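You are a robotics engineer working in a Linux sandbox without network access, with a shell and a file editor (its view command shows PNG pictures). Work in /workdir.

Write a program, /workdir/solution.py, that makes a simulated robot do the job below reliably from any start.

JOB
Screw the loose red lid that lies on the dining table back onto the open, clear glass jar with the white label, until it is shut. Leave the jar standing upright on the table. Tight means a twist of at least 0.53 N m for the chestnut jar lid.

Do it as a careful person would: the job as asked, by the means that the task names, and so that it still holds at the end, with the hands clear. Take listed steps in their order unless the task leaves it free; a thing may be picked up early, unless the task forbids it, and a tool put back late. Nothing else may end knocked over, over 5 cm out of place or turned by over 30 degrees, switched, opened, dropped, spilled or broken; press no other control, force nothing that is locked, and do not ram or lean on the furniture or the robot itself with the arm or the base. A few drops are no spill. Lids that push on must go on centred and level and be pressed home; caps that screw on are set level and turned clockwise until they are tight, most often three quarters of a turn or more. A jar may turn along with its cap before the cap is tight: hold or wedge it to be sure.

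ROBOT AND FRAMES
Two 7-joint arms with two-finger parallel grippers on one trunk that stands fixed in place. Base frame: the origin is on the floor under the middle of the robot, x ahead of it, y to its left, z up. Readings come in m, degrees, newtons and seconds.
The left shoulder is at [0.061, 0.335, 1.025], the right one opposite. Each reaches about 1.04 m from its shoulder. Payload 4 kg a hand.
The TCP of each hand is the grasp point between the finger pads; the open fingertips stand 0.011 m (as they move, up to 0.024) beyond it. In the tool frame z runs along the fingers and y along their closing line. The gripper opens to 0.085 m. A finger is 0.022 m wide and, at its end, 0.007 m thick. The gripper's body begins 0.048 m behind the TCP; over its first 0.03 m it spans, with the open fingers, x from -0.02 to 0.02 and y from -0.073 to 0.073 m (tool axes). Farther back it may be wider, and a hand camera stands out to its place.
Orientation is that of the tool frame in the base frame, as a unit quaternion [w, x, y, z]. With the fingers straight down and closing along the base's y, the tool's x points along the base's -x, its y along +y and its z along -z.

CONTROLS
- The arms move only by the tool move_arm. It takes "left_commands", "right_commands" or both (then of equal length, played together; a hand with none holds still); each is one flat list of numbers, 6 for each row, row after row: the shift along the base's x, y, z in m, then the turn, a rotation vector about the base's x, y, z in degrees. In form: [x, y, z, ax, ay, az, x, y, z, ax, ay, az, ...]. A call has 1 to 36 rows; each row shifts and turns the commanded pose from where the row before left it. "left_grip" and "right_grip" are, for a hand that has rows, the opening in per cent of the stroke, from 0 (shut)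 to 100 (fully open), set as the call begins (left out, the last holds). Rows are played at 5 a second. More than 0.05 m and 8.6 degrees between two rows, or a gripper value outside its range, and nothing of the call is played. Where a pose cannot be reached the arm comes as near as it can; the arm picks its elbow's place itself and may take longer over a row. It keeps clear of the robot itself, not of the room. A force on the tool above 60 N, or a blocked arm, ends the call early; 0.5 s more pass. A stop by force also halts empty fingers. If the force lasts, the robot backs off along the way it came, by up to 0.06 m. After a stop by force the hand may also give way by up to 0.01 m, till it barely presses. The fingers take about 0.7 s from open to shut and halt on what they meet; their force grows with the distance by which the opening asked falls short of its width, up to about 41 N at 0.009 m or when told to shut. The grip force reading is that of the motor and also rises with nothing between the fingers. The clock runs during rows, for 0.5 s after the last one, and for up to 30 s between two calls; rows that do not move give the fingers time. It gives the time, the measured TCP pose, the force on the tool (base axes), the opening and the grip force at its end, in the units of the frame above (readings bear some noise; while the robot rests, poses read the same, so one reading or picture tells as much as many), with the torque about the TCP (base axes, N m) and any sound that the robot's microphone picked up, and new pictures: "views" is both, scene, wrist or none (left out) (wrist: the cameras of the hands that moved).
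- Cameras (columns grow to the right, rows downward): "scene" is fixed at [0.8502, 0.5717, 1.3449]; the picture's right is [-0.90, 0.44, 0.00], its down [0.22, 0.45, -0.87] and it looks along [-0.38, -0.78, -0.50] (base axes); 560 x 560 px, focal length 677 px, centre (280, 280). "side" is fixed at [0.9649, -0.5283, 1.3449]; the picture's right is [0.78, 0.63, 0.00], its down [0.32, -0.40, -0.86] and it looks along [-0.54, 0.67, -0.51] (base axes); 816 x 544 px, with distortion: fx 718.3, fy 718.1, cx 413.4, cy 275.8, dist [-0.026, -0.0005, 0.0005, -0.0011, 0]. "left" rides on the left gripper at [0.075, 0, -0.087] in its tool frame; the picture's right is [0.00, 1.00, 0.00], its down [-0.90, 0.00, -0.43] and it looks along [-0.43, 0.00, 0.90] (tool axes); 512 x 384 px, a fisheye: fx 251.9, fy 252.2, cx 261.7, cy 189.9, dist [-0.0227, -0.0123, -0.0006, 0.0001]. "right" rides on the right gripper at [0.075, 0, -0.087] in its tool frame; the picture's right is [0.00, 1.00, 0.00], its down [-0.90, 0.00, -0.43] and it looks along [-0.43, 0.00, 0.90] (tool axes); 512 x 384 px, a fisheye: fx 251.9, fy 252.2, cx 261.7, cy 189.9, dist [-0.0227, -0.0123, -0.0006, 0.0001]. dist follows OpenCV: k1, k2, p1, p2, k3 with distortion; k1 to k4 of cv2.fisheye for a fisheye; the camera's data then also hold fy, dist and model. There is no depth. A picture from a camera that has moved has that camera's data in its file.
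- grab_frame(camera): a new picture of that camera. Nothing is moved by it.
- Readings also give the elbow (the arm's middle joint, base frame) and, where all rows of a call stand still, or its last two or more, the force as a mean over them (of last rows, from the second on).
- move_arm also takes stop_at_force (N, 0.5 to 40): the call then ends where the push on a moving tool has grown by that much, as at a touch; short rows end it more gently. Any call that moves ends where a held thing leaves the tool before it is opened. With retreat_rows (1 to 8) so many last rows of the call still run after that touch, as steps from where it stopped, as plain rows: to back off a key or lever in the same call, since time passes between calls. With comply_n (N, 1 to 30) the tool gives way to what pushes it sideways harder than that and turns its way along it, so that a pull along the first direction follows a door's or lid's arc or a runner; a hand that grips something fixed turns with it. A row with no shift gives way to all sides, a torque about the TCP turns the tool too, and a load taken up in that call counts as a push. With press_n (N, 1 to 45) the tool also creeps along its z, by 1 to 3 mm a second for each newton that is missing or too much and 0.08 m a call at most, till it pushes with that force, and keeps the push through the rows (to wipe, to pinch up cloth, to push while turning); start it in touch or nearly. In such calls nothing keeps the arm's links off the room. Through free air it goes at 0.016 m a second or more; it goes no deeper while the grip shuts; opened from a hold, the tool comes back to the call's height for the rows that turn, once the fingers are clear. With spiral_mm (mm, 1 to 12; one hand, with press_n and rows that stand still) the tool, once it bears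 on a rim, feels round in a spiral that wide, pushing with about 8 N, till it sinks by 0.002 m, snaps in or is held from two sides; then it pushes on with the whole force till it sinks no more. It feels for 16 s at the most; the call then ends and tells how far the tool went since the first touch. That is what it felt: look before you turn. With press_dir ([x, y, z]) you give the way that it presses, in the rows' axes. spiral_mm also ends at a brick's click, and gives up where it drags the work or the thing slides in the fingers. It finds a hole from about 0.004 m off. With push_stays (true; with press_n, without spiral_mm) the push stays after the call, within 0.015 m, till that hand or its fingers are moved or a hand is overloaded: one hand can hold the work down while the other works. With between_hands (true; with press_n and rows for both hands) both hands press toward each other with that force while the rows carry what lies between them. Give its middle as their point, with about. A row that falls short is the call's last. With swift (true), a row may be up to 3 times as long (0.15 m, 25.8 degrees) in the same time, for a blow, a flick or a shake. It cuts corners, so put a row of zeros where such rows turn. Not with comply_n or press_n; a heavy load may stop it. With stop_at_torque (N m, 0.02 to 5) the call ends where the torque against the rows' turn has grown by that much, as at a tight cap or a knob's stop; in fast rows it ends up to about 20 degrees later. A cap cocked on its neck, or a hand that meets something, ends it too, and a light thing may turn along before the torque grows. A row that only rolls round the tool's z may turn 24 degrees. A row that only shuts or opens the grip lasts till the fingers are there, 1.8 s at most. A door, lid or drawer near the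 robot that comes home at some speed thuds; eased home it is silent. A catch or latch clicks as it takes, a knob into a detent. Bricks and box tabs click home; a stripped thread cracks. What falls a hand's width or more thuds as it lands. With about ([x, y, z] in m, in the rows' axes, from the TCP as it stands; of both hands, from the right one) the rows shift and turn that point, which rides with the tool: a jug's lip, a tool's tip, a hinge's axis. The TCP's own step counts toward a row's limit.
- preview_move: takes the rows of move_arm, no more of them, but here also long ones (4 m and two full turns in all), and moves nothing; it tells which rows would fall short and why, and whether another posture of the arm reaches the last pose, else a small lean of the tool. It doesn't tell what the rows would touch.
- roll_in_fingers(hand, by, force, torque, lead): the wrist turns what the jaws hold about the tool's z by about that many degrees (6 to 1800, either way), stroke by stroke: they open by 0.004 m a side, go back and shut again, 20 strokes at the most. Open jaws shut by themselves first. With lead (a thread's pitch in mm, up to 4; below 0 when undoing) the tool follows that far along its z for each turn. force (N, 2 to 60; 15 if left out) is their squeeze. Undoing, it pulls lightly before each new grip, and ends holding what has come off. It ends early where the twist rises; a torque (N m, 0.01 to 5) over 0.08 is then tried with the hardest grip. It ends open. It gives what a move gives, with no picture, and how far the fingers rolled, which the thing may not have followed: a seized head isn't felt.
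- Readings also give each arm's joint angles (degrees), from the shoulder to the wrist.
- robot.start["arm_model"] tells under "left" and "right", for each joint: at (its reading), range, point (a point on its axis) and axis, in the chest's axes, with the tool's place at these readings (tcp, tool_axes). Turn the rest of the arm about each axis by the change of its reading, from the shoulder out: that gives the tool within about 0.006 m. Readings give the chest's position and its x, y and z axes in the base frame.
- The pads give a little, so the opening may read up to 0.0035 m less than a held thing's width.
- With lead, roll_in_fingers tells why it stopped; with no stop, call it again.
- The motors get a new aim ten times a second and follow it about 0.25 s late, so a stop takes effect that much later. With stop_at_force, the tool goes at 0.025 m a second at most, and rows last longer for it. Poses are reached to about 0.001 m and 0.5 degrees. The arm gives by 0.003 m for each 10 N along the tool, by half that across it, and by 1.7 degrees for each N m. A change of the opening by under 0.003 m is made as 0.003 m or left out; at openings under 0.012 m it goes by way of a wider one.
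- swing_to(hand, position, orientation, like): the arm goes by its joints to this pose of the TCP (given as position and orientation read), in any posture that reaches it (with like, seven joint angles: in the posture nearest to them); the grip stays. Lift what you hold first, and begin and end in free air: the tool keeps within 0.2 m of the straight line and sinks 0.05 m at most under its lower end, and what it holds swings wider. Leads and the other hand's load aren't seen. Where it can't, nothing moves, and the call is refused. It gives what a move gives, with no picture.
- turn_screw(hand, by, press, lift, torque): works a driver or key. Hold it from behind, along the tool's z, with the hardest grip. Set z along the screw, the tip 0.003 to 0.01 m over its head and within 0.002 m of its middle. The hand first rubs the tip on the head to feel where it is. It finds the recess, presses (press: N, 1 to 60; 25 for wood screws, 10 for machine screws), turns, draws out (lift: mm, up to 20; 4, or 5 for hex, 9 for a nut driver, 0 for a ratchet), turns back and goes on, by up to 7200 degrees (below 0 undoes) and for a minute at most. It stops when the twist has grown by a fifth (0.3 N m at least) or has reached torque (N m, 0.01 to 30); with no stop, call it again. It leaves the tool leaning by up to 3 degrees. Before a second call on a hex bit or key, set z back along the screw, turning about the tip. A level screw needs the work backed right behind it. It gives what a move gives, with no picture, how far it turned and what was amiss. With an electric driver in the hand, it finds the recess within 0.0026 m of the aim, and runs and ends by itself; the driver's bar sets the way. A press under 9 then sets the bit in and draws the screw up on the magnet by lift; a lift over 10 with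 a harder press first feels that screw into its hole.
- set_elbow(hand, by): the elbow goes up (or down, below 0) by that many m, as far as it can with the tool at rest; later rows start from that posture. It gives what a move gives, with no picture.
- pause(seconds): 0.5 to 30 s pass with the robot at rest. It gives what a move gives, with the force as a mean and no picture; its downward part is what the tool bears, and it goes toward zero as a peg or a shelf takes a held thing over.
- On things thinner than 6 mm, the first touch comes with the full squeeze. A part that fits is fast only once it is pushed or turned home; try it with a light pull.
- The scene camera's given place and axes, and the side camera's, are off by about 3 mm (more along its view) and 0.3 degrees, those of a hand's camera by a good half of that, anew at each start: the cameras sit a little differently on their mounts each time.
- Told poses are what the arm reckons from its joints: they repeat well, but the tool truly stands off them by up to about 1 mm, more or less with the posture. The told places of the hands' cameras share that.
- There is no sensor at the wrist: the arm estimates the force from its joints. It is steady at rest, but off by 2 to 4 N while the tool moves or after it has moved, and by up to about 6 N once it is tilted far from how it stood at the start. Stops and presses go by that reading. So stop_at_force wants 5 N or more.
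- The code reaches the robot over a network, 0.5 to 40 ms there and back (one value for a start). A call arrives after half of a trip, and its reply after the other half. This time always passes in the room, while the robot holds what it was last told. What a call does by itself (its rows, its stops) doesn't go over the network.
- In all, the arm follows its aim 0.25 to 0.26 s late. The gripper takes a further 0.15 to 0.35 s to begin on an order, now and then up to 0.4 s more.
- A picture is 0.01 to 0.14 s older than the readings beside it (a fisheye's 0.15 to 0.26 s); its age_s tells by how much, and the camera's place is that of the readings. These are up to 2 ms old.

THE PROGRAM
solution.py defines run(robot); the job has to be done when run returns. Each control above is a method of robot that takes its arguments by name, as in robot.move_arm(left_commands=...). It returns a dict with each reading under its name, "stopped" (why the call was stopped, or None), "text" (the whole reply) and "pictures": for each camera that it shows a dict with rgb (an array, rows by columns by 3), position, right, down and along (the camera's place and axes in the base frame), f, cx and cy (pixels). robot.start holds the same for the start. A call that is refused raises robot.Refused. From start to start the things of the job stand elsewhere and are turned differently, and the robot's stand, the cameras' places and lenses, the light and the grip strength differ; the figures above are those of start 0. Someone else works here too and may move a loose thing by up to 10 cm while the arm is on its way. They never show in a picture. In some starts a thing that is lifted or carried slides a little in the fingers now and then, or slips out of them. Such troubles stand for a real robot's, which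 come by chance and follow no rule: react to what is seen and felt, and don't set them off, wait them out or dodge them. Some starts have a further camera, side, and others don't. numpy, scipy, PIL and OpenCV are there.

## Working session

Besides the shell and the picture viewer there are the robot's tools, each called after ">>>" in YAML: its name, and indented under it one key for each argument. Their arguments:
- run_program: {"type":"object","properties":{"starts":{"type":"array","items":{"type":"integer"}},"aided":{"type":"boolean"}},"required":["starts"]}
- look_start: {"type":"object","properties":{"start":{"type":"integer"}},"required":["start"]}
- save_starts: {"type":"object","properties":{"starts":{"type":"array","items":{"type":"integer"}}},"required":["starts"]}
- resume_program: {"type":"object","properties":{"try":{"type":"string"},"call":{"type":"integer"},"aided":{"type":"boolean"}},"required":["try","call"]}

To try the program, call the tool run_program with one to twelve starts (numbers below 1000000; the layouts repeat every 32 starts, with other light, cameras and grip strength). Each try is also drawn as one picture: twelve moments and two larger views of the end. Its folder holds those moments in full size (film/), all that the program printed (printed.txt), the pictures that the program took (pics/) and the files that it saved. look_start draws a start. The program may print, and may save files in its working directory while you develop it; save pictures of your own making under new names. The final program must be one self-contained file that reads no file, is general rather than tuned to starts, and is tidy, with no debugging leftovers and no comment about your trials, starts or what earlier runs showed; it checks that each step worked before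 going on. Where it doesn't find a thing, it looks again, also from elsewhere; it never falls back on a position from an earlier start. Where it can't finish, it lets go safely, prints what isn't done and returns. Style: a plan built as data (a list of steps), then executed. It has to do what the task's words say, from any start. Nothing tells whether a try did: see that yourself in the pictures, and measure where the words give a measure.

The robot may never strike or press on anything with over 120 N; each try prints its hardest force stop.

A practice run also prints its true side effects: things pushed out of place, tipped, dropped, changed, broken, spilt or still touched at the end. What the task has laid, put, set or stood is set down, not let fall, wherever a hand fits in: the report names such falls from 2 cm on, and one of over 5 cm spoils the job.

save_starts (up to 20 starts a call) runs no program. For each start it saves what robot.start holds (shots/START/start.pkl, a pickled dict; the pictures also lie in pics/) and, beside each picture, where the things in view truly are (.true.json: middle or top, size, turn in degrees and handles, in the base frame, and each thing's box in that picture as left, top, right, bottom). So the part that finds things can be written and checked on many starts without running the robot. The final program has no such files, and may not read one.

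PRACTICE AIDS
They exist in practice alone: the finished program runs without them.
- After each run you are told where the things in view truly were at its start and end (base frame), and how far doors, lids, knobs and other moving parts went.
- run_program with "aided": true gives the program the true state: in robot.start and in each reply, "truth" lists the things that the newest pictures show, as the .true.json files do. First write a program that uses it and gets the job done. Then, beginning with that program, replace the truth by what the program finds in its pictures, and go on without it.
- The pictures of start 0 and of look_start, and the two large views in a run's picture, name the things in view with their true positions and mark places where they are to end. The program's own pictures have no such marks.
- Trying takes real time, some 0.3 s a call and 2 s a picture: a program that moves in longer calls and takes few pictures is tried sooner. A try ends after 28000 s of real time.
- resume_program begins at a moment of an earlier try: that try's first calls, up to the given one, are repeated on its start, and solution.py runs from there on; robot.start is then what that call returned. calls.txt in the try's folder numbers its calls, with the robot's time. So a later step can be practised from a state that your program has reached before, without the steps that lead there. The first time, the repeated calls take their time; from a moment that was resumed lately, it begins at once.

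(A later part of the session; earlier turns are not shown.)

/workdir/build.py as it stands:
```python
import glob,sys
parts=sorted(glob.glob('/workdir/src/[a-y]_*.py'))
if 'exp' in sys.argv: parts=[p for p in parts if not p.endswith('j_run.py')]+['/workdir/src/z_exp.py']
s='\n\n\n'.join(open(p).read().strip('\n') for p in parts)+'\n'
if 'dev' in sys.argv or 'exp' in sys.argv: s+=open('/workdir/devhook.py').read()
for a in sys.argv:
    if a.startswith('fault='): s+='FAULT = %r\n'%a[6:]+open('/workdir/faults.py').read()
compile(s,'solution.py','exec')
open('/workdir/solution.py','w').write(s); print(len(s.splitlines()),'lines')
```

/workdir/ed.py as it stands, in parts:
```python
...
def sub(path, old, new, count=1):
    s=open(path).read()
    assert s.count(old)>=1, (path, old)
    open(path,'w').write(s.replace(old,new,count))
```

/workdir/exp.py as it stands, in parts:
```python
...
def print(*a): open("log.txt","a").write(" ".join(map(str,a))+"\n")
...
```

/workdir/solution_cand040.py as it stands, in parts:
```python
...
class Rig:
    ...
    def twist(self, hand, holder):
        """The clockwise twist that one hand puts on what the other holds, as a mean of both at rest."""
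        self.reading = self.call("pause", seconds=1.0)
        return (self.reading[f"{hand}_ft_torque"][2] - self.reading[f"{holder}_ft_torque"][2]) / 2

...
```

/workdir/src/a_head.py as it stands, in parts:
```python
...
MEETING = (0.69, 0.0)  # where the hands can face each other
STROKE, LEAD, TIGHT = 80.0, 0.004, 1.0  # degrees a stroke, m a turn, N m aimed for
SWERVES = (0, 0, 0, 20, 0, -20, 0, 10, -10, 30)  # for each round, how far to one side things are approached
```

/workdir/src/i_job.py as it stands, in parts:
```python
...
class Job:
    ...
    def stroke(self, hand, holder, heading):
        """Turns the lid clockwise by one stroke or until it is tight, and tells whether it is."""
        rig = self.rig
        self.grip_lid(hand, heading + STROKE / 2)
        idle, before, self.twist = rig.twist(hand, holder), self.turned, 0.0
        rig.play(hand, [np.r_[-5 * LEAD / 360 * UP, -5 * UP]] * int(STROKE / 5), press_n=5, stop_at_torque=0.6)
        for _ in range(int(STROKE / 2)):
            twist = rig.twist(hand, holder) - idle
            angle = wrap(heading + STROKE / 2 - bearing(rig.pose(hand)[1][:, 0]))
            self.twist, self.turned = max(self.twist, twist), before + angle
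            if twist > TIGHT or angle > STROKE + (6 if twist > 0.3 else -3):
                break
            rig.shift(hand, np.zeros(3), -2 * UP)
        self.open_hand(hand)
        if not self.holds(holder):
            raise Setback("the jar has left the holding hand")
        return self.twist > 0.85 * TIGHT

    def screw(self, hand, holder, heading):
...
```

```bash
cd /workdir && ls; ls -d */ | head -50; python3 sm.py 041 | cut -c1-400 | head -80
```

```text
build.py
dev.py
devhook.py
ed.py
exp.py
explib.py
faults.py
ff.py
lib.py
m2.py
mont.py
pics
runs
shots
sm.py
solution.py
solution_cand028.py
solution_cand040.py
solution_safe021.py
src
src_bak015
src_bak020
src_bak023
src_bak033
start0
summ.py
t1.py
t10.py
t11.py
t12.py
t13.py
t14.py
t15.py
t16.py
t17.py
t17b.py
t18.py
t19.py
t2.py
t20.py
t21.py
t22.py
t23.py
t24.py
t25.py
t26.py
t27.py
t28.py
t29.py
t3.py
t30.py
t31.py
t32.py
t33.py
t4.py
t5.py
t6.py
t7.py
t8.py
t9.py
tw.py
view
pics/
runs/
shots/
src/
src_bak015/
src_bak020/
src_bak023/
src_bak033/
start0/
view/
6401 tab0.7495 !!check_jar mv sits T 0.0993 off[ 0.0003 -0.0006  c0.0995 -0.06 -0.02 -0.04 1.04 h0.0966 t273.5 mv home d2mm -6°
6402 tab0.7493 mv sits T 0.1000 off[-0.0001 -0.0009  c0.0999 0.14 0.16 0.04 1.04 h0.0969 t293.5 mv home d6mm 3°
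6404 tab0.7495 mv sits T 0.0993 off[ 0.0001 -0.0001  c0.0996 0.13 -0.05 0.06 1.01 h0.0966 t280.9 mv home d1mm -2°
6407 tab0.7502 mv sits T 0.0991 off[-0.0006 -0.0006  c0.0993 0.09 0.06 0.05 1.03 h0.0962 t269.5 mv home d6mm -9°
6410 tab0.7497 mv sits T 0.0994 off[-0.0003 -0.0002  c0.0994 0.05 0.16 -0.14 1.21 h0.0965 t287.0 mv home d2mm -12°
6413 tab0.7498 mv sits T 0.0993 off[-0.0001 -0.0002  c0.0999 0.04 -0.17 0.21 1.06 h0.0970 t273.8 mv home d2mm 2°
6416 tab0.7501 mv sits T 0.0993 off[ 0.0005 -0.0001  c0.0993 0.07 0.07 0.01 1.02 h0.0966 t283.6 mv mv home d2mm -4°
6419 tab0.7495 !!check_jar mv sits T 0.0999 off[ 0.0007 -0.0008  c0.1004 0.02 -0.03 0.05 1.09 h0.0968 t305.2 mv home d3mm -20°
6420 tab0.7503 mv sits T 0.0987 off[-0.0001 -0.0009  c0.0990 0.23 0.11 -0.11 1.02 h0.0959 t264.8 mv home d2mm 2°
6422 tab0.7497 mv sits T 0.0992 off[-0.0001 -0.0007  c0.0991 0.17 0.17 0.12 1.07 h0.0962 t282.0 mv home d1mm -2°
6428 tab0.7502 mv sits T 0.0992 off[ 0.0002 -0.0004  c0.0992 0.04 0.20 0.00 1.16 h0.0963 t274.4 mv home d2mm 1°
6431 tab0.7498 !!check_jar mv sits T 0.0993 off[-0.0008 -0.0002  c0.0997 0.04 -0.14 -0.01 1.04 h0.0972 t268.2 mv home d1mm -1°
```

```bash
cd /workdir && cat devhook.py | head -90; cat src/j_run.py
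```

```text
# ---- dev only
import pickle, traceback, time as _time
_print = print
np.set_printoptions(precision=4, suppress=True, linewidth=220)
_LOG = open('log.txt', 'w'); _DATA = []; _S = dict(tag='', truth={}, clock=0.0)
def log(*a): _LOG.write(' '.join(map(str, a)) + '\n'); _LOG.flush()
def mark(tag): _S['tag'] = tag
def _truth(r):
    for t in r.get('truth') or []: _S['truth'][t['name']] = t
    return ' | '.join('%s %s y%.0f t%s' % (t['name'][9:], t['centre'], t['yaw'], t['tilt']) for t in r.get('truth') or [] if t['name'].startswith('chestnut jar'))
class _Spy:
    def __init__(s, robot): s.r = robot; s.start = robot.start; s.Refused = robot.Refused; s.n = 0; _truth(robot.start)
    def __getattr__(s, name):
        def call(**kw):
            s.n += 1
            try: r = getattr(s.r, name)(**kw)
            except s.r.Refused as e:
                log('  #%d' % s.n, name, 'REFUSED', e); raise
            hs = [h for h in HANDS if h + '_commands' in kw or kw.get('hand') == h] or (HANDS if name == 'pause' else [])
            txt = ''
            for h in hs:
                if h + '_commands' in kw:
                    rows = np.reshape(kw[h + '_commands'], (-1, 6)); txt += ' d%s n%d' % (np.round(rows.sum(0) * [1e3, 1e3, 1e3, 1, 1, 1], 1), len(rows))
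                w, x, y, z = r[h + '_orientation']; R = Rotation.from_quat([x, y, z, w]).as_matrix()
                txt += ' %s p%s hd%.1f pt%.1f rl%.1f F%s T%s w%.4f' % (h[0], np.array(r[h + '_position']), bearing(R[:, 1]) + 90, np.degrees(np.arctan2(-R[2, 2], R[2, 0])), np.degrees(R[2, 1]), np.array(r[h + '_wrist_force']), np.array(r[h + '_ft_torque']), r[h + '_width'])
                if name == 'swing_to' or 'press_n' in kw: txt += ' q%s' % np.round(r[h + '_joint angles'])
            opts = {k: v for k, v in kw.items() if not k.endswith('commands') and k not in ('hand', 'position', 'orientation', 'like')}
            _S['clock'] = r.get('clock', _S['clock'])
            log('  #%d t%.1f' % (s.n, _S['clock']), name[:5], opts or '', txt, ('STOP ' + r['stopped']) if r.get('stopped') else '', r.get('sound') or '', _truth(r))
            if name == 'grab_frame': _S['pic'] = r['pictures']
            return r
        return call
_look = Rig.look
def _spy_look(self, cameras, hidden=None):
    out = []
    for c in cameras:
        out += _look(self, [c], hidden)
        _DATA.append(dict(tag=_S['tag'], cam=c, n=self.robot.n, pic=_S['pic'][c], balls=self.balls() if hidden is None else hidden, truth=dict(_S['truth']), poses={h: self.pose(h) for h in HANDS}, widths={h: self.width(h) for h in HANDS}))
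    return out
Rig.look = _spy_look
def _trace(name):
    f = getattr(Job, name)
    def g(self, *a, **k):
        old = _S['tag']; mark(name)
        if not name.startswith(('check', 'recognise')): log('>', name, *[x for x in a if not isinstance(x, (list, np.ndarray)) or np.size(x) < 4])
        try: r = f(self, *a, **k)
        except Setback as e:
            log('!!', name, e); raise
        finally: mark(old)
        if name.startswith(('check', 'recognise', 'measure')): log('=', name, r, 'jar', self.jar and self.jar.foot, self.jar and round(self.jar.facing), 'lid', self.lid, 'axis', self.axis if name == 'measure_jar' else '')
        if name == 'feel_table': log('== table', self.table)
        if name == 'return_jar': log('== home', self.home, self.jar, self.lid_height(a[0]))
        if name in ('sits', 'centre_on_lid', 'screw', 'stroke'): log('==', name, self.twist if name == 'stroke' else r, 'height %.4f turned %.1f' % (self.lid_height(a[0]), self.turned), 'off', self.lid - self.axis if name == 'sits' else '')
        return r
    setattr(Job, name, g)
for _n in list(vars(Job)):
    if not _n.startswith('_') and callable(getattr(Job, _n)) and _n not in ('holds', 'travel', 'lower', 'open_hand', 'close_on', 'watch', 'lid_height', 'at_home', 'grip_lid', 'lid_grasp', 'follow_lid'): _trace(_n)
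_mw = Rig.make_way
def _spy_mw(self, hand, position, axes):
    n = self.robot.n; _mw(self, hand, position, axes)
    if self.robot.n > n: log('== made way for', hand)
Rig.make_way = _spy_mw
_run = run
def run(robot):
    try: _run(_Spy(robot))
    except Exception: _print(traceback.format_exc()[-600:])
    finally: pickle.dump(_DATA, open('data.pkl', 'wb'))
# ---------------------------------------------------------------- the plan

def freeing_steps(job):
    """Steps that take the jar away from a lid that lies too near it to be reached."""
    hand, here, place, there = job.planner.refuge(job.jar.foot, job.lid)
    return [("take the jar", job.take_jar, (hand, here)),
            ("carry the jar away from the lid", job.move_jar, (hand, place, there)),
            ("let go of the jar", job.release_jar, (hand, there)),
            ("take the hand away", job.stand_by, (hand,))]


def clearing_steps(job, layout):
    """Steps that leave the lid out of the holder's way, where the turner can take it from straight above."""
    steps = [] if job.table_felt else [("feel the table's height", job.feel_table, (layout.turner,))]
    if not job.lid_on and apart(layout.lid_spot, job.lid) > 0.001:
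        steps += [("put the lid aside", job.put_lid_aside, (layout.turner, layout.lid_spot))]
    return steps + [("make room for the other hand", job.stand_by, (layout.turner,))] if steps else []


def righting_steps(job, layout):
    """Steps that turn a lid over that lies top down."""
    place, grasp = job.planner.resting_place(layout.holder, job.jar.foot)
    return [("take the lid", job.take_lid, (layout.turner,)),
            ("hand the lid over", job.hand_lid_over, (layout.turner, layout.holder, place, grasp)),
            ("lay the lid down", job.lay_lid_down, (layout.holder, place, grasp)),
            ("take the hand away", job.stand_by, (layout.holder,))]


def shutting_steps(job, layout):
    """Steps that get the lid onto the jar and screw it tight."""
    holder, turner, heading = layout.holder, layout.turner, layout.heading
    steps = []
    if apart(layout.spot, job.jar.foot) > 0.001:
        steps += [("take the jar", job.take_jar, (holder, layout.fetch_heading)),
                  ("bring the jar within reach", job.move_jar, (holder, layout.spot, heading))]
    steps += [("hold the jar", job.take_jar, (holder, heading))]
    if job.askew:
        steps += [("take the lid off again", job.take_lid_off, (turner, heading)),
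                  ("lay the lid down", job.lay_lid_down, (turner, layout.lid_spot))]
    if job.askew or not job.lid_on:
        steps += [("find the jar's mouth", job.measure_jar, (turner, heading)),
                  ("take the lid", job.take_lid, (turner,)),
                  ("set the lid on the jar", job.seat_lid, (turner, heading))]
    return steps + [("centre the hand on the lid", job.centre_on_lid, (turner, heading)),
                    ("screw the lid tight", job.screw, (turner, holder, heading)),
                    ("take the turning hand away", job.stand_by, (turner,)),
                    ("let go of the jar", job.release_jar, (holder, heading))]


def returning_steps(job, hand):
    return [("put the jar back", job.return_jar, (hand,)),
            ("take the holding hand away", job.stand_by, (hand,))]


def make_plan(job):
    """The steps to do next, as (name, action, arguments)."""
    if job.tight and job.at_home():
        return []
    if job.tight:
        hand, heading = job.planner.carrier(job.jar.foot, job.home.foot)
        return [("come up to the jar", job.approach_jar, (hand, heading))] + returning_steps(job, hand)
    layout = job.planner.layout(job.jar.foot, job.lid, job.lid_on)
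    if layout is None:
        return freeing_steps(job)
    if job.upturned and not job.lid_on:
        return clearing_steps(job, layout) + righting_steps(job, layout)
    return clearing_steps(job, layout) + shutting_steps(job, layout) + returning_steps(job, layout.holder)


def execute(plan):
    for name, action, arguments in plan:
        try:
            action(*arguments)
        except Setback as setback:
            raise Setback(f"{name}: {setback}") from None


def run(robot):
    job = Job(robot)
    for swerve in SWERVES:
        try:
            execute([("look over the table", job.survey, ())])
            job.planner.swerve = swerve
            execute(make_plan(job))
            if job.tight:
                print(f"Done: the lid took a twist of {job.twist:.2f} N m, and the jar stands in its place.")
                return
        except Setback as setback:
            print(f"Setback - {setback}")
            job.let_go()
    print("Not done:", "the jar is shut, but not back as it stood." if job.tight else "the lid is not screwed tight.")
```

```bash
cd /workdir && ls runs | tail -20; grep -H "== stroke" runs/03[4-9]*/log.txt runs/04*/log.txt 2>/dev/null | awk '$3>0.4 && $3<1.0' | head -30; cat runs/040*/printed.txt | head -40
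```

```text
040_start5012
040_start5015
040_start5018
040_start5021
040_start5022
040_start5024
040_start5027
040_start5029
041_start6401
041_start6402
041_start6404
041_start6407
041_start6410
041_start6413
041_start6416
041_start6419
041_start6420
041_start6422
041_start6428
041_start6431
Done: the lid is tight and the jar stands in its place.
Done: the lid is tight and the jar stands in its place.
Setback - take the jar: the jar is no longer where it stood
Done: the lid is tight and the jar stands in its place.
Done: the lid is tight and the jar stands in its place.
Done: the lid is tight and the jar stands in its place.
Done: the lid is tight and the jar stands in its place.
Done: the lid is tight and the jar stands in its place.
Done: the lid is tight and the jar stands in its place.
Setback - hold the jar: the jar is no longer where it stood
Done: the lid is tight and the jar stands in its place.
Done: the lid is tight and the jar stands in its place.
Setback - take the jar: the jar is no longer where it stood
Done: the lid is tight and the jar stands in its place.
Setback - take the jar: the jar is no longer where it stood
Done: the lid is tight and the jar stands in its place.
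```

```bash
cd /workdir && for f in runs/0[2-4]*/log.txt; do v=$(grep "== stroke" $f | awk '{printf "%s ", $3}'); n=$(echo $v | wc -w); if [ $n -gt 4 ]; then echo "$f $v"; fi; done | cut -c1-220 | tail -30
```

```text
runs/027_start12/log.txt 0.059999999999999984 0.15500000000000003 -0.16500000000000004 0.04999999999999999 -0.03999999999999998 1.1099999999999999 
runs/027_start3/log.txt -0.03500000000000003 0.09499999999999997 0.04500000000000004 -0.07499999999999998 0.08500000000000002 1.16 
```

```bash
cd /workdir && grep -h "== stroke" runs/0*/log.txt | awk '{print $3}' | grep -v -E "True|False" | awk '{printf "%.1f\n",$1}' | sort -n | uniq -c; grep -l "does not run down" runs/*/printed.txt
```

```text
      1 -0.3
      6 -0.2
     31 -0.1
     47 -0.0
     88 0.0
    160 0.1
     51 0.2
      4 0.3
     52 1.0
     37 1.1
     16 1.2
     11 1.3
     10 1.4
      2 1.5
```

```bash
cd /workdir && for s in 6419 6410; do grep -n "" runs/041_start$s/log.txt | grep -B14 "== stroke 1\." | cut -c1-330; echo; done
```

```text
229:  #163 t234.2 pause {'seconds': 1.0}  l p[0.6946 0.0852 0.8581] hd18.4 pt89.9 rl0.4 F[ 5.2 -2.2  1.1] T[0.09 0.17 0.5 ] w0.0691 r p[0.7001 0.0854 0.7952] hd31.3 pt9.9 rl0.1 F[0.5 3.6 0.7] T[-0.05  0.19 -0.47] w0.0663   jar [0.693, 0.084, 0.8] y144 t0 | jar lid [0.692, 0.085, 0.846] y17 t0
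230:  #164 t235.3 move_   d[ 0.  0.  0.  0.  0. -2.] n3 l p[0.6947 0.0849 0.8582] hd16.8 pt89.8 rl0.3 F[ 5.5 -3.   0. ] T[-0.01  0.35  0.88] w0.0688   jar [0.692, 0.084, 0.8] y143 t0 | jar lid [0.692, 0.084, 0.846] y16 t0
231:  #165 t236.9 pause {'seconds': 1.0}  l p[0.6947 0.0849 0.8582] hd16.8 pt89.8 rl0.3 F[ 5.5 -3.   0. ] T[0.   0.33 0.86] w0.0688 r p[0.7002 0.0851 0.7952] hd31.0 pt10.0 rl0.2 F[1.  4.6 0.4] T[-0.1   0.28 -0.92] w0.0663   jar [0.692, 0.084, 0.8] y143 t0 | jar lid [0.692, 0.084, 0.846] y16 t0
232:  #166 t238.0 move_   d[ 0.  0.  0.  0.  0. -2.] n3 l p[0.6948 0.0848 0.8581] hd15.2 pt89.9 rl0.4 F[ 3.1 -2.5  0.9] T[0.09 0.15 0.92] w0.0688   jar [0.692, 0.084, 0.8] y143 t0 | jar lid [0.692, 0.084, 0.846] y15 t0
233:  #167 t239.5 pause {'seconds': 1.0}  l p[0.6948 0.0848 0.8581] hd15.2 pt89.9 rl0.4 F[ 3.  -2.6  0.8] T[0.11 0.15 0.92] w0.0688 r p[0.7002 0.0851 0.7952] hd30.6 pt10.1 rl0.1 F[ 0.2  4.9 -0.8] T[-0.09  0.3  -1.17] w0.0663   jar [0.692, 0.084, 0.8] y143 t0 | jar lid [0.692, 0.084, 0.846] y15 t0
234:  #168 t240.6 move_   d[ 0.  0.  0.  0.  0. -2.] n3 l p[0.6945 0.0846 0.8582] hd13.3 pt89.8 rl0.1 F[ 4.2 -1.1  1.5] T[-0.5   0.27  1.  ] w0.0688   jar [0.692, 0.084, 0.8] y143 t0 | jar lid [0.692, 0.084, 0.846] y13 t0
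235:  #169 t242.1 pause {'seconds': 1.0}  l p[0.6944 0.0848 0.8581] hd13.2 pt89.8 rl0.1 F[ 4.2 -0.7  1.4] T[-0.54  0.28  0.98] w0.0688 r p[0.7    0.0853 0.7952] hd30.7 pt9.9 rl0.1 F[-1.   4.8 -0.7] T[-0.01  0.22 -1.15] w0.0663   jar [0.692, 0.084, 0.8] y143 t0 | jar lid [0.692, 0.084, 0.846] y13 t0
236:  #170 t243.3 move_   d[ 0.  0.  0.  0.  0. -2.] n3 l p[0.6945 0.085  0.8581] hd11.5 pt89.8 rl0.3 F[ 2.8 -3.7  2.4] T[0.14 0.13 0.88] w0.0688   jar [0.692, 0.085, 0.8] y143 t0 | jar lid [0.692, 0.085, 0.846] y11 t0
237:  #171 t244.8 pause {'seconds': 1.0}  l p[0.6946 0.085  0.8581] hd11.4 pt89.8 rl0.3 F[ 3.  -3.6  2.9] T[0.21 0.21 0.87] w0.0688 r p[0.7    0.0855 0.7952] hd30.7 pt10.0 rl0.1 F[-0.2  4.9 -1.2] T[-0.12  0.15 -1.06] w0.0663   jar [0.692, 0.085, 0.8] y143 t0 | jar lid [0.692, 0.085, 0.846] y11 t0
238:  #172 t245.9 move_   d[ 0.  0.  0.  0.  0. -2.] n3 l p[0.6947 0.0849 0.8581] hd9.2 pt90.0 rl0.3 F[ 2.5 -3.1  1.8] T[ 0.09 -0.07  0.97] w0.0688   jar [0.692, 0.085, 0.8] y143 t0 | jar lid [0.692, 0.085, 0.846] y9 t0
239:  #173 t247.4 pause {'seconds': 1.0}  l p[0.6947 0.0849 0.8581] hd9.2 pt90.0 rl0.3 F[ 1.8 -3.   3.1] T[0.13 0.01 0.97] w0.0688 r p[0.7001 0.0855 0.7952] hd30.8 pt10.1 rl0.1 F[ 0.3  4.7 -1.2] T[-0.08  0.29 -1.05] w0.0663   jar [0.692, 0.085, 0.8] y143 t0 | jar lid [0.692, 0.085, 0.846] y9 t0
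240:  #174 t248.6 move_   d[ 0.  0.  0.  0.  0. -2.] n3 l p[0.6944 0.0847 0.8582] hd7.7 pt89.9 rl0.2 F[ 5.1 -1.2  1.3] T[-0.37  0.16  1.23] w0.0688   jar [0.692, 0.084, 0.8] y143 t0 | jar lid [0.691, 0.085, 0.846] y8 t0
241:  #175 t250.1 pause {'seconds': 1.0}  l p[0.6944 0.0847 0.8582] hd7.6 pt89.9 rl0.2 F[ 5.2 -1.4  0.9] T[-0.35  0.18  1.22] w0.0688 r p[0.6998 0.0855 0.7952] hd30.4 pt9.9 rl0.1 F[-0.5  5.7  0.5] T[-0.22  0.38 -1.26] w0.0663   jar [0.692, 0.085, 0.8] y143 t0 | jar lid [0.691, 0.085, 0.846] y8 t0
242:  #176 t252.2 move_ {'left_grip': 100}  d[0. 0. 0. 0. 0. 0.] n1 l p[0.6948 0.0847 0.8582] hd8.7 pt89.9 rl0.2 F[1.2 0.  0.5] T[0.06 0.16 0.16] w0.0853   jar [0.693, 0.084, 0.8] y144 t0 | jar lid [0.693, 0.084, 0.846] y10 t0
243:== stroke 1.09 height 0.1004 turned 305.2 off 

177:  #123 t184.1 pause {'seconds': 1.0}  l p[0.683  0.0514 0.8577] hd36.5 pt90.3 rl0.1 F[ 0.2 -0.6  1.5] T[ 0.   -0.01  0.71] w0.0705 r p[0.689  0.0545 0.7973] hd29.1 pt10.2 rl0.0 F[-1.6  1.9 -3.4] T[ 0.43 -1.15 -1.04] w0.0664   jar [0.683, 0.052, 0.8] y142 t0 | jar lid [0.683, 0.052, 0.846] y-1 t0
178:  #124 t185.2 move_   d[ 0.  0.  0.  0.  0. -2.] n3 l p[0.683  0.0514 0.8577] hd34.4 pt90.3 rl0.2 F[ 1.3 -0.5  0.8] T[-0.23  0.04  0.65] w0.0705   jar [0.683, 0.052, 0.8] y142 t0 | jar lid [0.683, 0.052, 0.846] y-3 t0
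179:  #125 t186.7 pause {'seconds': 1.0}  l p[0.683  0.0514 0.8577] hd34.4 pt90.3 rl0.2 F[ 1.6 -0.4  0.9] T[-0.23  0.08  0.63] w0.0705 r p[0.689  0.0544 0.7973] hd29.1 pt10.2 rl0.0 F[-2.   2.  -4.5] T[ 0.62 -1.38 -1.01] w0.0664   jar [0.683, 0.052, 0.8] y142 t0 | jar lid [0.683, 0.052, 0.846] y-3 t0
180:  #126 t187.8 move_   d[ 0.  0.  0.  0.  0. -2.] n3 l p[0.6829 0.0513 0.8577] hd32.8 pt90.3 rl0.2 F[ 0.8 -1.1  1. ] T[0.04 0.06 0.8 ] w0.0705   jar [0.683, 0.051, 0.8] y142 t0 | jar lid [0.683, 0.051, 0.846] y-5 t0
181:  #127 t189.3 pause {'seconds': 1.0}  l p[0.6829 0.0513 0.8577] hd32.8 pt90.3 rl0.2 F[ 1.3 -0.9  0.5] T[-0.08 -0.02  0.76] w0.0705 r p[0.689  0.0543 0.7973] hd29.0 pt10.2 rl-0.0 F[-1.9  2.  -4.4] T[ 0.54 -1.12 -1.1 ] w0.0664   jar [0.683, 0.051, 0.8] y142 t0 | jar lid [0.683, 0.052, 0.846] y-5 t0
182:  #128 t190.4 move_   d[ 0.  0.  0.  0.  0. -2.] n3 l p[0.6829 0.0513 0.8577] hd30.7 pt90.3 rl0.0 F[ 0.6 -1.6  0.5] T[0.15 0.   0.89] w0.0705   jar [0.683, 0.051, 0.8] y142 t0 | jar lid [0.683, 0.051, 0.846] y-7 t0
183:  #129 t192.0 pause {'seconds': 1.0}  l p[0.6829 0.0513 0.8577] hd30.7 pt90.3 rl0.0 F[ 1.2 -1.4 -0.1] T[ 0.02 -0.08  0.84] w0.0705 r p[0.689  0.0543 0.7973] hd28.9 pt10.2 rl0.0 F[-2.1  1.7 -4.4] T[ 0.58 -1.14 -1.13] w0.0664   jar [0.683, 0.051, 0.8] y142 t0 | jar lid [0.683, 0.051, 0.846] y-7 t0
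184:  #130 t193.1 move_   d[ 0.  0.  0.  0.  0. -2.] n3 l p[0.6829 0.0513 0.8577] hd28.8 pt90.1 rl0.1 F[ 2.2 -1.7  0. ] T[ 0.11 -0.09  0.77] w0.0705   jar [0.683, 0.051, 0.8] y141 t0 | jar lid [0.683, 0.051, 0.846] y-8 t0
185:  #131 t194.6 pause {'seconds': 1.0}  l p[0.6829 0.0513 0.8577] hd28.8 pt90.1 rl0.1 F[ 2.2 -1.8  0.2] T[ 0.12 -0.09  0.76] w0.0705 r p[0.689  0.0542 0.7973] hd28.9 pt10.2 rl0.0 F[-2.3  1.8 -4.4] T[ 0.59 -1.32 -1.12] w0.0664   jar [0.683, 0.051, 0.8] y141 t0 | jar lid [0.683, 0.051, 0.846] y-8 t0
186:  #132 t195.7 move_   d[ 0.  0.  0.  0.  0. -2.] n3 l p[0.6829 0.0512 0.8577] hd26.6 pt90.2 rl0.1 F[ 1.7 -1.2 -0.4] T[ 0.08 -0.15  0.85] w0.0705   jar [0.683, 0.051, 0.8] y141 t0 | jar lid [0.683, 0.051, 0.846] y-11 t0
187:  #133 t197.2 pause {'seconds': 1.0}  l p[0.6829 0.0512 0.8576] hd26.6 pt90.2 rl0.1 F[ 1.4 -1.6 -0.3] T[ 0.19 -0.04  0.84] w0.0705 r p[0.689  0.0542 0.7972] hd29.0 pt10.2 rl-0.0 F[-2.5  1.7 -3.5] T[ 0.52 -1.45 -1.2 ] w0.0664   jar [0.683, 0.051, 0.8] y141 t0 | jar lid [0.683, 0.051, 0.846] y-11 t0
188:  #134 t198.3 move_   d[ 0.  0.  0.  0.  0. -2.] n3 l p[0.6828 0.0512 0.8576] hd25.1 pt90.2 rl0.1 F[ 0.2 -1.3  0.1] T[ 0.11 -0.28  1.08] w0.0705   jar [0.683, 0.051, 0.8] y141 t0 | jar lid [0.683, 0.051, 0.846] y-12 t0
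189:  #135 t199.8 pause {'seconds': 1.0}  l p[0.6828 0.0512 0.8576] hd25.1 pt90.2 rl0.1 F[ 0.2 -1.4  0.1] T[ 0.12 -0.24  1.06] w0.0705 r p[0.6889 0.0541 0.7972] hd28.5 pt10.2 rl0.0 F[-2.1  2.2 -3.7] T[ 0.59 -1.28 -1.48] w0.0664   jar [0.683, 0.051, 0.8] y141 t0 | jar lid [0.683, 0.051, 0.846] y-12 t0
190:  #136 t200.9 move_ {'left_grip': 100}  d[0. 0. 0. 0. 0. 0.] n1 l p[0.6828 0.0512 0.8578] hd23.1 pt90.2 rl0.1 F[-0.2 -0.2 -1. ] T[ 0.13 -0.17 -0.15] w0.0853   jar [0.683, 0.052, 0.8] y143 t0 | jar lid [0.683, 0.052, 0.846] y-10 t0
191:== stroke 1.21 height 0.0994 turned 287.0 off 
```

```bash
cd /workdir && cat > /tmp/e2.py <<'EOF'
import sys; sys.path.insert(0,'/workdir')
from ed import *
sub(I, """        idle, before, self.twist = rig.twist(hand, holder), self.turned, 0.0
""", """        enough = FIRM if self.twist > FIRM else 0.85 * TIGHT  # a grip that slips twice at a firm twist has done its best
        idle, before, self.twist = rig.twist(hand, holder), self.turned, 0.0
""")
sub(I, "        return self.twist > 0.85 * TIGHT\n", "        return self.twist > enough\n")
sub(H, "STROKE, LEAD, TIGHT = 80.0, 0.004, 1.0  # degrees a stroke, m a turn, N m aimed for", "STROKE, LEAD = 80.0, 0.004  # degrees a stroke, m a turn\nTIGHT, FIRM = 1.0, 0.7      # the twist that is aimed for and the least that will do, N m")
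EOF
cat ed.py; python3 /tmp/e2.py; awk 'length>120' src/*.py; sed -n 1,50p src/a_head.py
```

```text
H,G,L,I,J=('/workdir/src/'+n for n in ('a_head.py','g_rig.py','h_layout.py','i_job.py','j_run.py'))
def sub(path, old, new, count=1):
    s=open(path).read()
    assert s.count(old)>=1, (path, old)
    open(path,'w').write(s.replace(old,new,count))
        enough = FIRM if self.twist > FIRM else 0.85 * TIGHT  # a grip that slips twice at a firm twist has done its best
    for k, (f, l, up) in enumerate(((-0.075, 0, 0.09), (-0.04, 0, 0.05), (0, 0, 0.05), (0, 0, 0.025), (0.03, 0.02, 0.025), (-0.04, 0.07, 0.04), (0.0, 0.1, 0.03))):
"""Screws the loose red lid back onto the open glass jar.

One hand holds the jar from the side, the other turns the lid from above. Where the turning hand
cannot reach the jar, the jar is carried to a clear spot on the table and afterwards put back.
"""
from contextlib import suppress
from dataclasses import dataclass
from itertools import islice

import cv2
import numpy as np
from scipy import ndimage
from scipy.spatial.distance import cdist
from scipy.spatial.transform import Rotation

HANDS = ("left", "right")
UP = np.array([0.0, 0.0, 1.0])

# The things (m, degrees); heights on the jar count from its foot.
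LID_RADIUS, LID_HEIGHT = 0.0345, 0.0143
JAR_RADIUS = 0.036
LABEL_RADIUS, LABEL_LOW, LABEL_HIGH, LABEL_HALF_ARC = 0.0362, 0.0295, 0.0545, 51.5
FACINGS = np.arange(0.0, 360.0, 15.0)
TABLE_HEIGHTS = (0.62, 0.92)
AREA_LOW, AREA_HIGH = (0.25, -0.8), (1.15, 0.8)
LID_ON_RIM, LID_SEATED, LID_TIGHT = 0.107, 0.099, 0.096  # heights of the lid's centre

# The hands.
OPEN, FINGER_HALF_WIDTH = 0.085, 0.011
FINGERTIPS, OPEN_FINGERTIPS = 0.0167, 0.011  # how far the tips stand beyond the TCP, holding and open
STANDOFF, CLOSE_BY = 0.14, 0.075  # how far back from its grasp a hand looks at the jar
HOVER, CARRY_HEIGHT, OVERHEAD = 0.025, 0.012, 0.19
LEANS = (0.0, 10.0, 20.0, 30.0, 40.0)
CAMERA_OUT = 0.075
MEETING = (0.69, 0.0)  # where the hands can face each other
STROKE, LEAD = 80.0, 0.004  # degrees a stroke, m a turn
TIGHT, FIRM = 1.0, 0.7      # the twist that is aimed for and the least that will do, N m
SWERVES = (0, 0, 0, 20, 0, -20, 0, 10, -10, 30)  # for each round, how far to one side things are approached
```

```bash
cd /workdir && cat > /tmp/e3.py <<'EOF'
import sys; sys.path.insert(0,'/workdir')
from ed import *
sub(I, """        enough = FIRM if self.twist > FIRM else 0.85 * TIGHT  # a grip that slips twice at a firm twist has done its best
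""", """        enough = FIRM if self.twist > FIRM else 0.85 * TIGHT  # a weak grip slips, stroke after stroke, short of the aim
""")
EOF
python3 /tmp/e3.py; python3 build.py dev; python3 - <<'EOF'
import glob
for p in sorted(glob.glob('/workdir/src/[a-y]_*.py')):
    for i,l in enumerate(open(p)):
        if len(l.rstrip('\n'))>120: print(p,i+1,len(l))
EOF
```

```text
1459 lines
```

>>> run_program:
  starts: [6407,6410,6419,6451,6442,6439]
  aided: true

```text
start 6407: the program ran to its end; ended at 266 s after 184 calls; force stops 0; side effects: none; picture: runs/042_start6407/film.png
truly, at the start (base frame, m): chestnut jar middle [0.684, -0.053, 0.8], turned 157.0 degrees
truly, at the end (base frame, m): chestnut jar middle [0.763, -0.083, 0.8], turned 161.0 degrees; chestnut jar lid middle [0.763, -0.083, 0.846], turned 33.0 degrees
truly, parts that move: cartridge lock lever slides from 0 (shut) to 24 (open) mm: 0 at the start, 0 to 0 on the way, 0 at the end; table stove knob turns from 0 (shut) to 140 (open) degrees: 0 at the start, 0 to 0 on the way, 0 at the end; cartridge cover turns from 0 (shut) to 110 (open) degrees: -0 at the start, -0 to -0 on the way, -0 at the end
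Setback - take the jar: the jar is no longer where it stood
Done: the lid took a twist of 1.55 N m, and the jar stands in its place.

start 6410: the program ran to its end; ended at 236 s after 163 calls; force stops 0; side effects: none; picture: runs/042_start6410/film.png
truly, at the start (base frame, m): chestnut jar middle [0.904, -0.048, 0.8], turned 146.0 degrees; chestnut jar lid middle [0.672, 0.106, 0.757], turned -45.0 degrees
truly, at the end (base frame, m): chestnut jar middle [0.907, -0.05, 0.8], turned 146.0 degrees; cartridge lock lever middle [0.816, 0.289, 0.808], slid to 0.0 (shut 0.0, open 0.024); chestnut jar lid middle [0.907, -0.05, 0.846], turned -6.0 degrees
truly, parts that move: cartridge lock lever slides from 0 (shut) to 24 (open) mm: 0 at the start, 0 to 0 on the way, 0 at the end; table stove knob turns from 0 (shut) to 140 (open) degrees: 0 at the start, 0 to 0 on the way, 0 at the end; cartridge cover turns from 0 (shut) to 110 (open) degrees: -0 at the start, -0 to -0 on the way, -0 at the end
Done: the lid took a twist of 1.03 N m, and the jar stands in its place.

start 6419: the program ran to its end; ended at 284 s after 203 calls; force stops 0; side effects: none; picture: runs/042_start6419/film.png
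truly, at the start (base frame, m): chestnut jar middle [0.933, -0.094, 0.8], turned 143.0 degrees
truly, at the end (base frame, m): chestnut jar middle [0.935, -0.094, 0.8], turned 141.0 degrees
truly, parts that move: cartridge lock lever slides from 0 (shut) to 24 (open) mm: 0 at the start, 0 to 0 on the way, 0 at the end; table stove knob turns from 0 (shut) to 140 (open) degrees: 0 at the start, 0 to 0 on the way, 0 at the end; cartridge cover turns from 0 (shut) to 110 (open) degrees: -0 at the start, -0 to -0 on the way, -0 at the end
Setback - put the lid aside: the left hand was stopped: stopped in row 9 (left hand): the held thing left the tool; the commanded pose is now the measured one
Done: the lid took a twist of 1.07 N m, and the jar stands in its place.

start 6451: the program ran to its end; ended at 250 s after 167 calls; force stops 0; side effects: none; picture: runs/042_start6451/film.png
truly, at the start (base frame, m): chestnut jar middle [0.933, -0.094, 0.8], turned 143.0 degrees
truly, at the end (base frame, m): chestnut jar middle [0.933, -0.094, 0.8], turned 141.0 degrees
truly, parts that move: cartridge lock lever slides from 0 (shut) to 24 (open) mm: 0 at the start, 0 to 0 on the way, 0 at the end; table stove knob turns from 0 (shut) to 140 (open) degrees: 0 at the start, 0 to 0 on the way, 0 at the end; cartridge cover turns from 0 (shut) to 110 (open) degrees: -0 at the start, -0 to -0 on the way, -0 at the end
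Setback - put the lid aside: the left hand was stopped: stopped in row 9 (left hand): the held thing left the tool; the commanded pose is now the measured one
Done: the lid took a twist of 1.05 N m, and the jar stands in its place.

start 6442: the program ran to its end; ended at 226 s after 149 calls; force stops 0; side effects: none; picture: runs/042_start6442/film.png
truly, at the start (base frame, m): chestnut jar middle [0.904, -0.048, 0.8], turned 146.0 degrees; chestnut jar lid middle [0.672, 0.106, 0.757], turned -45.0 degrees
truly, at the end (base frame, m): chestnut jar middle [0.904, -0.049, 0.8], turned 144.0 degrees; chestnut jar lid middle [0.904, -0.049, 0.846], turned -10.0 degrees; cartridge lock lever middle [0.816, 0.289, 0.808], slid to 0.0 (shut 0.0, open 0.024)
truly, parts that move: cartridge lock lever slides from 0 (shut) to 24 (open) mm: 0 at the start, 0 to 0 on the way, 0 at the end; table stove knob turns from 0 (shut) to 140 (open) degrees: 0 at the start, 0 to 0 on the way, 0 at the end; cartridge cover turns from 0 (shut) to 110 (open) degrees: -0 at the start, -0 to -0 on the way, -0 at the end
Done: the lid took a twist of 1.05 N m, and the jar stands in its place.

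start 6439: the program ran to its end; ended at 235 s after 156 calls; force stops 0; side effects: none; picture: runs/042_start6439/film.png
truly, at the start (base frame, m): chestnut jar middle [0.684, -0.053, 0.8], turned 157.0 degrees; chestnut jar lid middle [0.742, 0.036, 0.757], turned -45.0 degrees; cartridge lock lever middle [0.887, 0.218, 0.808], slid to 0.0 (shut 0.0, open 0.024)
truly, at the end (base frame, m): chestnut jar middle [0.678, -0.053, 0.8], turned 162.0 degrees; chestnut jar lid middle [0.678, -0.053, 0.846], turned 51.0 degrees
truly, parts that move: cartridge lock lever slides from 0 (shut) to 24 (open) mm: 0 at the start, 0 to 0 on the way, 0 at the end; table stove knob turns from 0 (shut) to 140 (open) degrees: 0 at the start, 0 to 0 on the way, 0 at the end; cartridge cover turns from 0 (shut) to 110 (open) degrees: -0 at the start, -0 to -0 on the way, -0 at the end
Done: the lid took a twist of 1.12 N m, and the jar stands in its place.
```

```bash
cd /workdir && for s in 6419 6451; do grep -n -B14 -A12 "!! put_lid_aside" runs/042_start$s/log.txt | cut -c1-300; echo; done; grep -l "held thing left" runs/0*/printed.txt
```

```text
26-== table 0.7493366470171045
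27-> put_lid_aside left [0.745  0.205  0.7539]
28-> take_lid left (0.0, 10.0, 20.0, 30.0, 40.0)
29-> approach_lid left (0.0, 10.0, 20.0, 30.0, 40.0)
30-  #19 t35.2 move_   d[-0.2  0.2  8.2  0.   0.2 -0.2] n3 l p[0.7378 0.1053 0.8002] hd-18.5 pt80.3 rl0.2 F[ 1.   0.  -0.7] T[ 0.    0.02 -0.01] w0.0853   jar [0.933, -0.094, 0.8] y143 t0 | jar lid [0.742, 0.106, 0.757] y-45 t0
31-  #20 t35.2 grab_ {'camera': 'left'}    jar [0.933, -0.094, 0.8] y143 t0 | jar lid [0.742, 0.106, 0.757] y-45 t0
32-= check_lid 0.00041760522922480964 jar [ 0.9375 -0.0932  0.7493] -43 lid [0.741  0.1048 0.757 ] axis 
33-  #21 t35.2 grab_ {'camera': 'left'}    jar [0.933, -0.094, 0.8] y143 t0 | jar lid [0.742, 0.106, 0.757] y-45 t0
34-  #22 t37.0 move_   d[  0.4   0.4 -30.    0.1  -0.4  -0.1] n6 l p[0.7384 0.1057 0.7702] hd-18.4 pt79.8 rl-0.0 F[-0.9  0.4  1.7] T[ 0.03 -0.22  0.01] w0.0853   jar [0.933, -0.094, 0.8] y143 t0 | jar lid [0.742, 0.106, 0.757] y-45 t0
35-  #23 t38.6 move_ {'left_grip': 0}  d[0. 0. 0. 0. 0. 0.] n1 l p[0.7384 0.1057 0.7703] hd-18.4 pt79.8 rl-0.0 F[-1.   0.3  1.6] T[ 0.04 -0.24  0.01] w0.0688   jar [0.933, -0.094, 0.8] y143 t0 | jar lid [0.742, 0.105, 0.757] y-45 t0
36-> carry left lid [ 0.004   0.1002 -0.0031]
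37-  #24 t39.8 move_   d[ 0.  0. 12.  0.  0.  0.] n3 l p[0.7384 0.1057 0.7829] hd-18.5 pt79.8 rl-0.0 F[ 2.  -0.2  1.8] T[ 0.13  0.24 -0.05] w0.0688   jar [0.933, -0.094, 0.8] y143 t0 | jar lid [0.743, 0.105, 0.77] y-45 t0
38-  #25 t42.5 move_   d[  4.  100.2  -0.6  -0.    0.    0.1] n9 l p[0.7448 0.2049 0.789 ] hd-18.4 pt79.6 rl0.1 F[ 0.7 -1.3  4.6] T[ 0.32  0.03 -0.05] w0.0000 STOP stopped in row 9 (left hand): the held thing left the tool; the commanded pose is now the measured one  jar [0.933, -0.094, 0.8] y143 t0
39-!! carry the left hand was stopped: stopped in row 9 (left hand): the held thing left the tool; the commanded pose is now the measured one
40:!! put_lid_aside the left hand was stopped: stopped in row 9 (left hand): the held thing left the tool; the commanded pose is now the measured one
41-> let_go
42-> set_down left
43-  #26 t45.1 move_ {'left_grip': 100}  d[0. 0. 0. 0. 0. 0.] n1 l p[0.7451 0.2049 0.7883] hd-18.5 pt79.5 rl0.0 F[1.5 0.2 1.1] T[-0.02  0.24 -0.06] w0.0853   jar [0.933, -0.094, 0.8] y143 t0 | jar lid [0.755, 0.203, 0.757] y-54 t0
44-> stand_by left
45-  #27 t47.2 move_   d[  0.   0. 131.   0.   0.   0.] n8 l p[0.743  0.2048 0.9159] hd-18.5 pt79.5 rl0.0 F[ 1.4  0.3 -0.7] T[ 0.06  0.   -0.07] w0.0853   jar [0.933, -0.094, 0.8] y143 t0 | jar lid [0.755, 0.203, 0.757] y-54 t0
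46-  #28 t51.8 swing   l p[0.4888 0.1247 1.009 ] hd-26.0 pt39.9 rl-0.1 F[ 2.5 -2.2  0.9] T[0.36 0.18 0.  ] w0.0853 q[ 24.   4.  -1. 135.   3.  -9.  -3.]   jar [0.933, -0.094, 0.8] y143 t0 | jar lid [0.755, 0.203, 0.757] y-54 t0
47-  #29 t52.9 move_   d[ 0.2  0.2  0.3 -0.1  0.2  0. ] n3 l p[0.489  0.1246 1.01  ] hd-26.0 pt39.9 rl-0.1 F[ 2.9 -1.9  0.9] T[ 0.27  0.3  -0.05] w0.0853   jar [0.933, -0.094, 0.8] y143 t0 | jar lid [0.755, 0.203, 0.757] y-54 t0
48-> set_down right
49-  #30 t53.6 move_ {'right_grip': 100}  d[0. 0. 0. 0. 0. 0.] n1 r p[ 0.5731 -0.1144  1.0176] hd23.2 pt31.2 rl-0.0 F[ 0.9  3.4 -1.7] T[-0.33  0.   -0.16] w0.0853   jar [0.933, -0.094, 0.8] y143 t0 | jar lid [0.755, 0.203, 0.757] y-54 t0
50-> stand_by right
51-  #31 t55.1 swing   r p[ 0.5213 -0.2084  1.0098] hd15.6 pt40.0 rl-0.1 F[ 1.5  3.1 -1.3] T[-0.5   0.24 -0.17] w0.0853 q[  9.   4.  -5. 134.   9.  -9.  -7.]   jar [0.933, -0.094, 0.8] y143 t0 | jar lid [0.755, 0.203, 0.757] y-54 t0
52-  #32 t56.2 move_   d[-0.1  0.7 -0.5 -0.1  0.  -0.2] n3 r p[ 0.5206 -0.2071  1.0085] hd15.2 pt40.0 rl-0.2 F[ 2.3  1.5 -0.4] T[-0.24  0.39  0.05] w0.0853   jar [0.933, -0.094, 0.8] y143 t0 | jar lid [0.755, 0.203, 0.757] y-54 t0

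26-== table 0.7510906782252118
27-> put_lid_aside left [0.745  0.205  0.7607]
28-> take_lid left (0.0, 10.0, 20.0, 30.0, 40.0)
29-> approach_lid left (0.0, 10.0, 20.0, 30.0, 40.0)
30-  #19 t34.9 move_   d[ 0.1  0.2  6.8  0.2 -0.1 -0.2] n3 l p[0.7413 0.1051 0.8001] hd-19.0 pt80.1 rl0.2 F[-0.5  1.5 -0.5] T[-0.39 -0.12 -0.06] w0.0853   jar [0.933, -0.094, 0.8] y143 t0 | jar lid [0.742, 0.106, 0.757] y-45 t0
31-  #20 t34.9 grab_ {'camera': 'left'}    jar [0.933, -0.094, 0.8] y143 t0 | jar lid [0.742, 0.106, 0.757] y-45 t0
32-= check_lid 0.0007774816692888535 jar [ 0.9313 -0.0933  0.7511] -37 lid [0.743  0.1045 0.7553] axis 
33-  #21 t34.9 grab_ {'camera': 'left'}    jar [0.933, -0.094, 0.8] y143 t0 | jar lid [0.742, 0.106, 0.757] y-45 t0
34-  #22 t36.5 move_   d[ -1.1   0.3 -28.2   0.2  -0.1   0.3] n5 l p[0.7397 0.1048 0.7721] hd-18.7 pt79.9 rl-0.3 F[ 0.9  1.3 -0.9] T[-0.19  0.12 -0.01] w0.0853   jar [0.933, -0.094, 0.8] y143 t0 | jar lid [0.742, 0.106, 0.757] y-45 t0
35-  #23 t38.2 move_ {'left_grip': 0}  d[0. 0. 0. 0. 0. 0.] n1 l p[0.7397 0.1049 0.772 ] hd-18.7 pt79.9 rl-0.3 F[ 0.8  1.3 -1. ] T[-0.19  0.08  0.  ] w0.0688   jar [0.933, -0.094, 0.8] y143 t0 | jar lid [0.742, 0.104, 0.757] y-44 t0
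36-> carry left lid [0.002  0.1005 0.0054]
37-  #24 t39.3 move_   d[ 0.  0. 12.  0.  0.  0.] n3 l p[0.7398 0.1049 0.7835] hd-18.7 pt79.9 rl-0.3 F[ 1.   1.7 -1.4] T[-0.3   0.11  0.01] w0.0688   jar [0.933, -0.094, 0.8] y143 t0 | jar lid [0.742, 0.104, 0.769] y-44 t0
38-  #25 t41.6 move_   d[  1.9 100.5   0.5   0.    0.    0. ] n9 l p[0.742  0.2055 0.7858] hd-18.7 pt79.7 rl-0.2 F[0.  0.7 1.7] T[-0.38 -0.01  0.01] w0.0580 STOP stopped in row 9 (left hand): the held thing left the tool; the commanded pose is now the measured one  jar [0.933, -0.094, 0.8] y143 t0 |
39-!! carry the left hand was stopped: stopped in row 9 (left hand): the held thing left the tool; the commanded pose is now the measured one
40:!! put_lid_aside the left hand was stopped: stopped in row 9 (left hand): the held thing left the tool; the commanded pose is now the measured one
41-> let_go
42-> set_down left
43-  #26 t43.0 move_ {'left_grip': 100}  d[0. 0. 0. 0. 0. 0.] n1 l p[0.7419 0.2055 0.7856] hd-18.7 pt79.8 rl-0.2 F[-0.1  1.2 -0.7] T[-0.33 -0.09  0.04] w0.0853   jar [0.933, -0.094, 0.8] y143 t0 | jar lid [0.747, 0.204, 0.757] y-48 t0
44-> stand_by left
45-  #27 t45.1 move_   d[  0.    0.  135.5   0.    0.    0. ] n8 l p[0.7422 0.2059 0.9217] hd-18.7 pt79.8 rl-0.2 F[ 0.6  1.2 -0.6] T[-0.29  0.07  0.03] w0.0853   jar [0.933, -0.094, 0.8] y143 t0 | jar lid [0.747, 0.204, 0.757] y-48 t0
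46-  #28 t49.8 swing   l p[0.49   0.1239 1.0116] hd-26.3 pt39.9 rl-0.0 F[1.3 4.6 0.2] T[-0.48  0.02 -0.43] w0.0853 q[ 19.   4.  -6. 134.   4.  -8.  -3.]   jar [0.933, -0.094, 0.8] y143 t0 | jar lid [0.747, 0.204, 0.757] y-48 t0
47-  #29 t50.9 move_   d[-0.2 -0.1 -0.5  0.   0.1  0.1] n3 l p[0.4901 0.1237 1.0112] hd-26.4 pt39.9 rl-0.1 F[ 1.2  4.9 -0.1] T[-0.51  0.07 -0.43] w0.0853   jar [0.933, -0.094, 0.8] y143 t0 | jar lid [0.747, 0.204, 0.757] y-48 t0
48-> set_down right
49-  #30 t51.6 move_ {'right_grip': 100}  d[0. 0. 0. 0. 0. 0.] n1 r p[ 0.5039 -0.0458  1.0188] hd32.9 pt32.0 rl-0.2 F[ 2.4  0.3 -1.5] T[-0.04  0.27  0.2 ] w0.0853   jar [0.933, -0.094, 0.8] y143 t0 | jar lid [0.747, 0.204, 0.757] y-48 t0
50-> stand_by right
51-  #31 t53.2 swing   r p[ 0.52   -0.2072  1.0113] hd15.5 pt39.9 rl-0.3 F[ 1.7  3.1 -1.4] T[-0.49  0.13 -0.26] w0.0853 q[ 14.   4.   0. 134.  10.  -9.  -9.]   jar [0.933, -0.094, 0.8] y143 t0 | jar lid [0.747, 0.204, 0.757] y-48 t0
52-  #32 t54.3 move_   d[-0.   0.5 -0.2 -0.3 -0.  -0.1] n3 r p[ 0.5201 -0.2059  1.0107] hd15.5 pt40.0 rl0.2 F[ 2.   2.8 -1. ] T[-0.37  0.14 -0.21] w0.0853   jar [0.933, -0.094, 0.8] y143 t0 | jar lid [0.747, 0.204, 0.757] y-48 t0

runs/014_start62/printed.txt
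runs/018_start5/printed.txt
runs/019_start17/printed.txt
runs/023_start7/printed.txt
runs/025_start2/printed.txt
runs/031_start11/printed.txt
runs/039_start11/printed.txt
runs/042_start6419/printed.txt
runs/042_start6451/printed.txt
```

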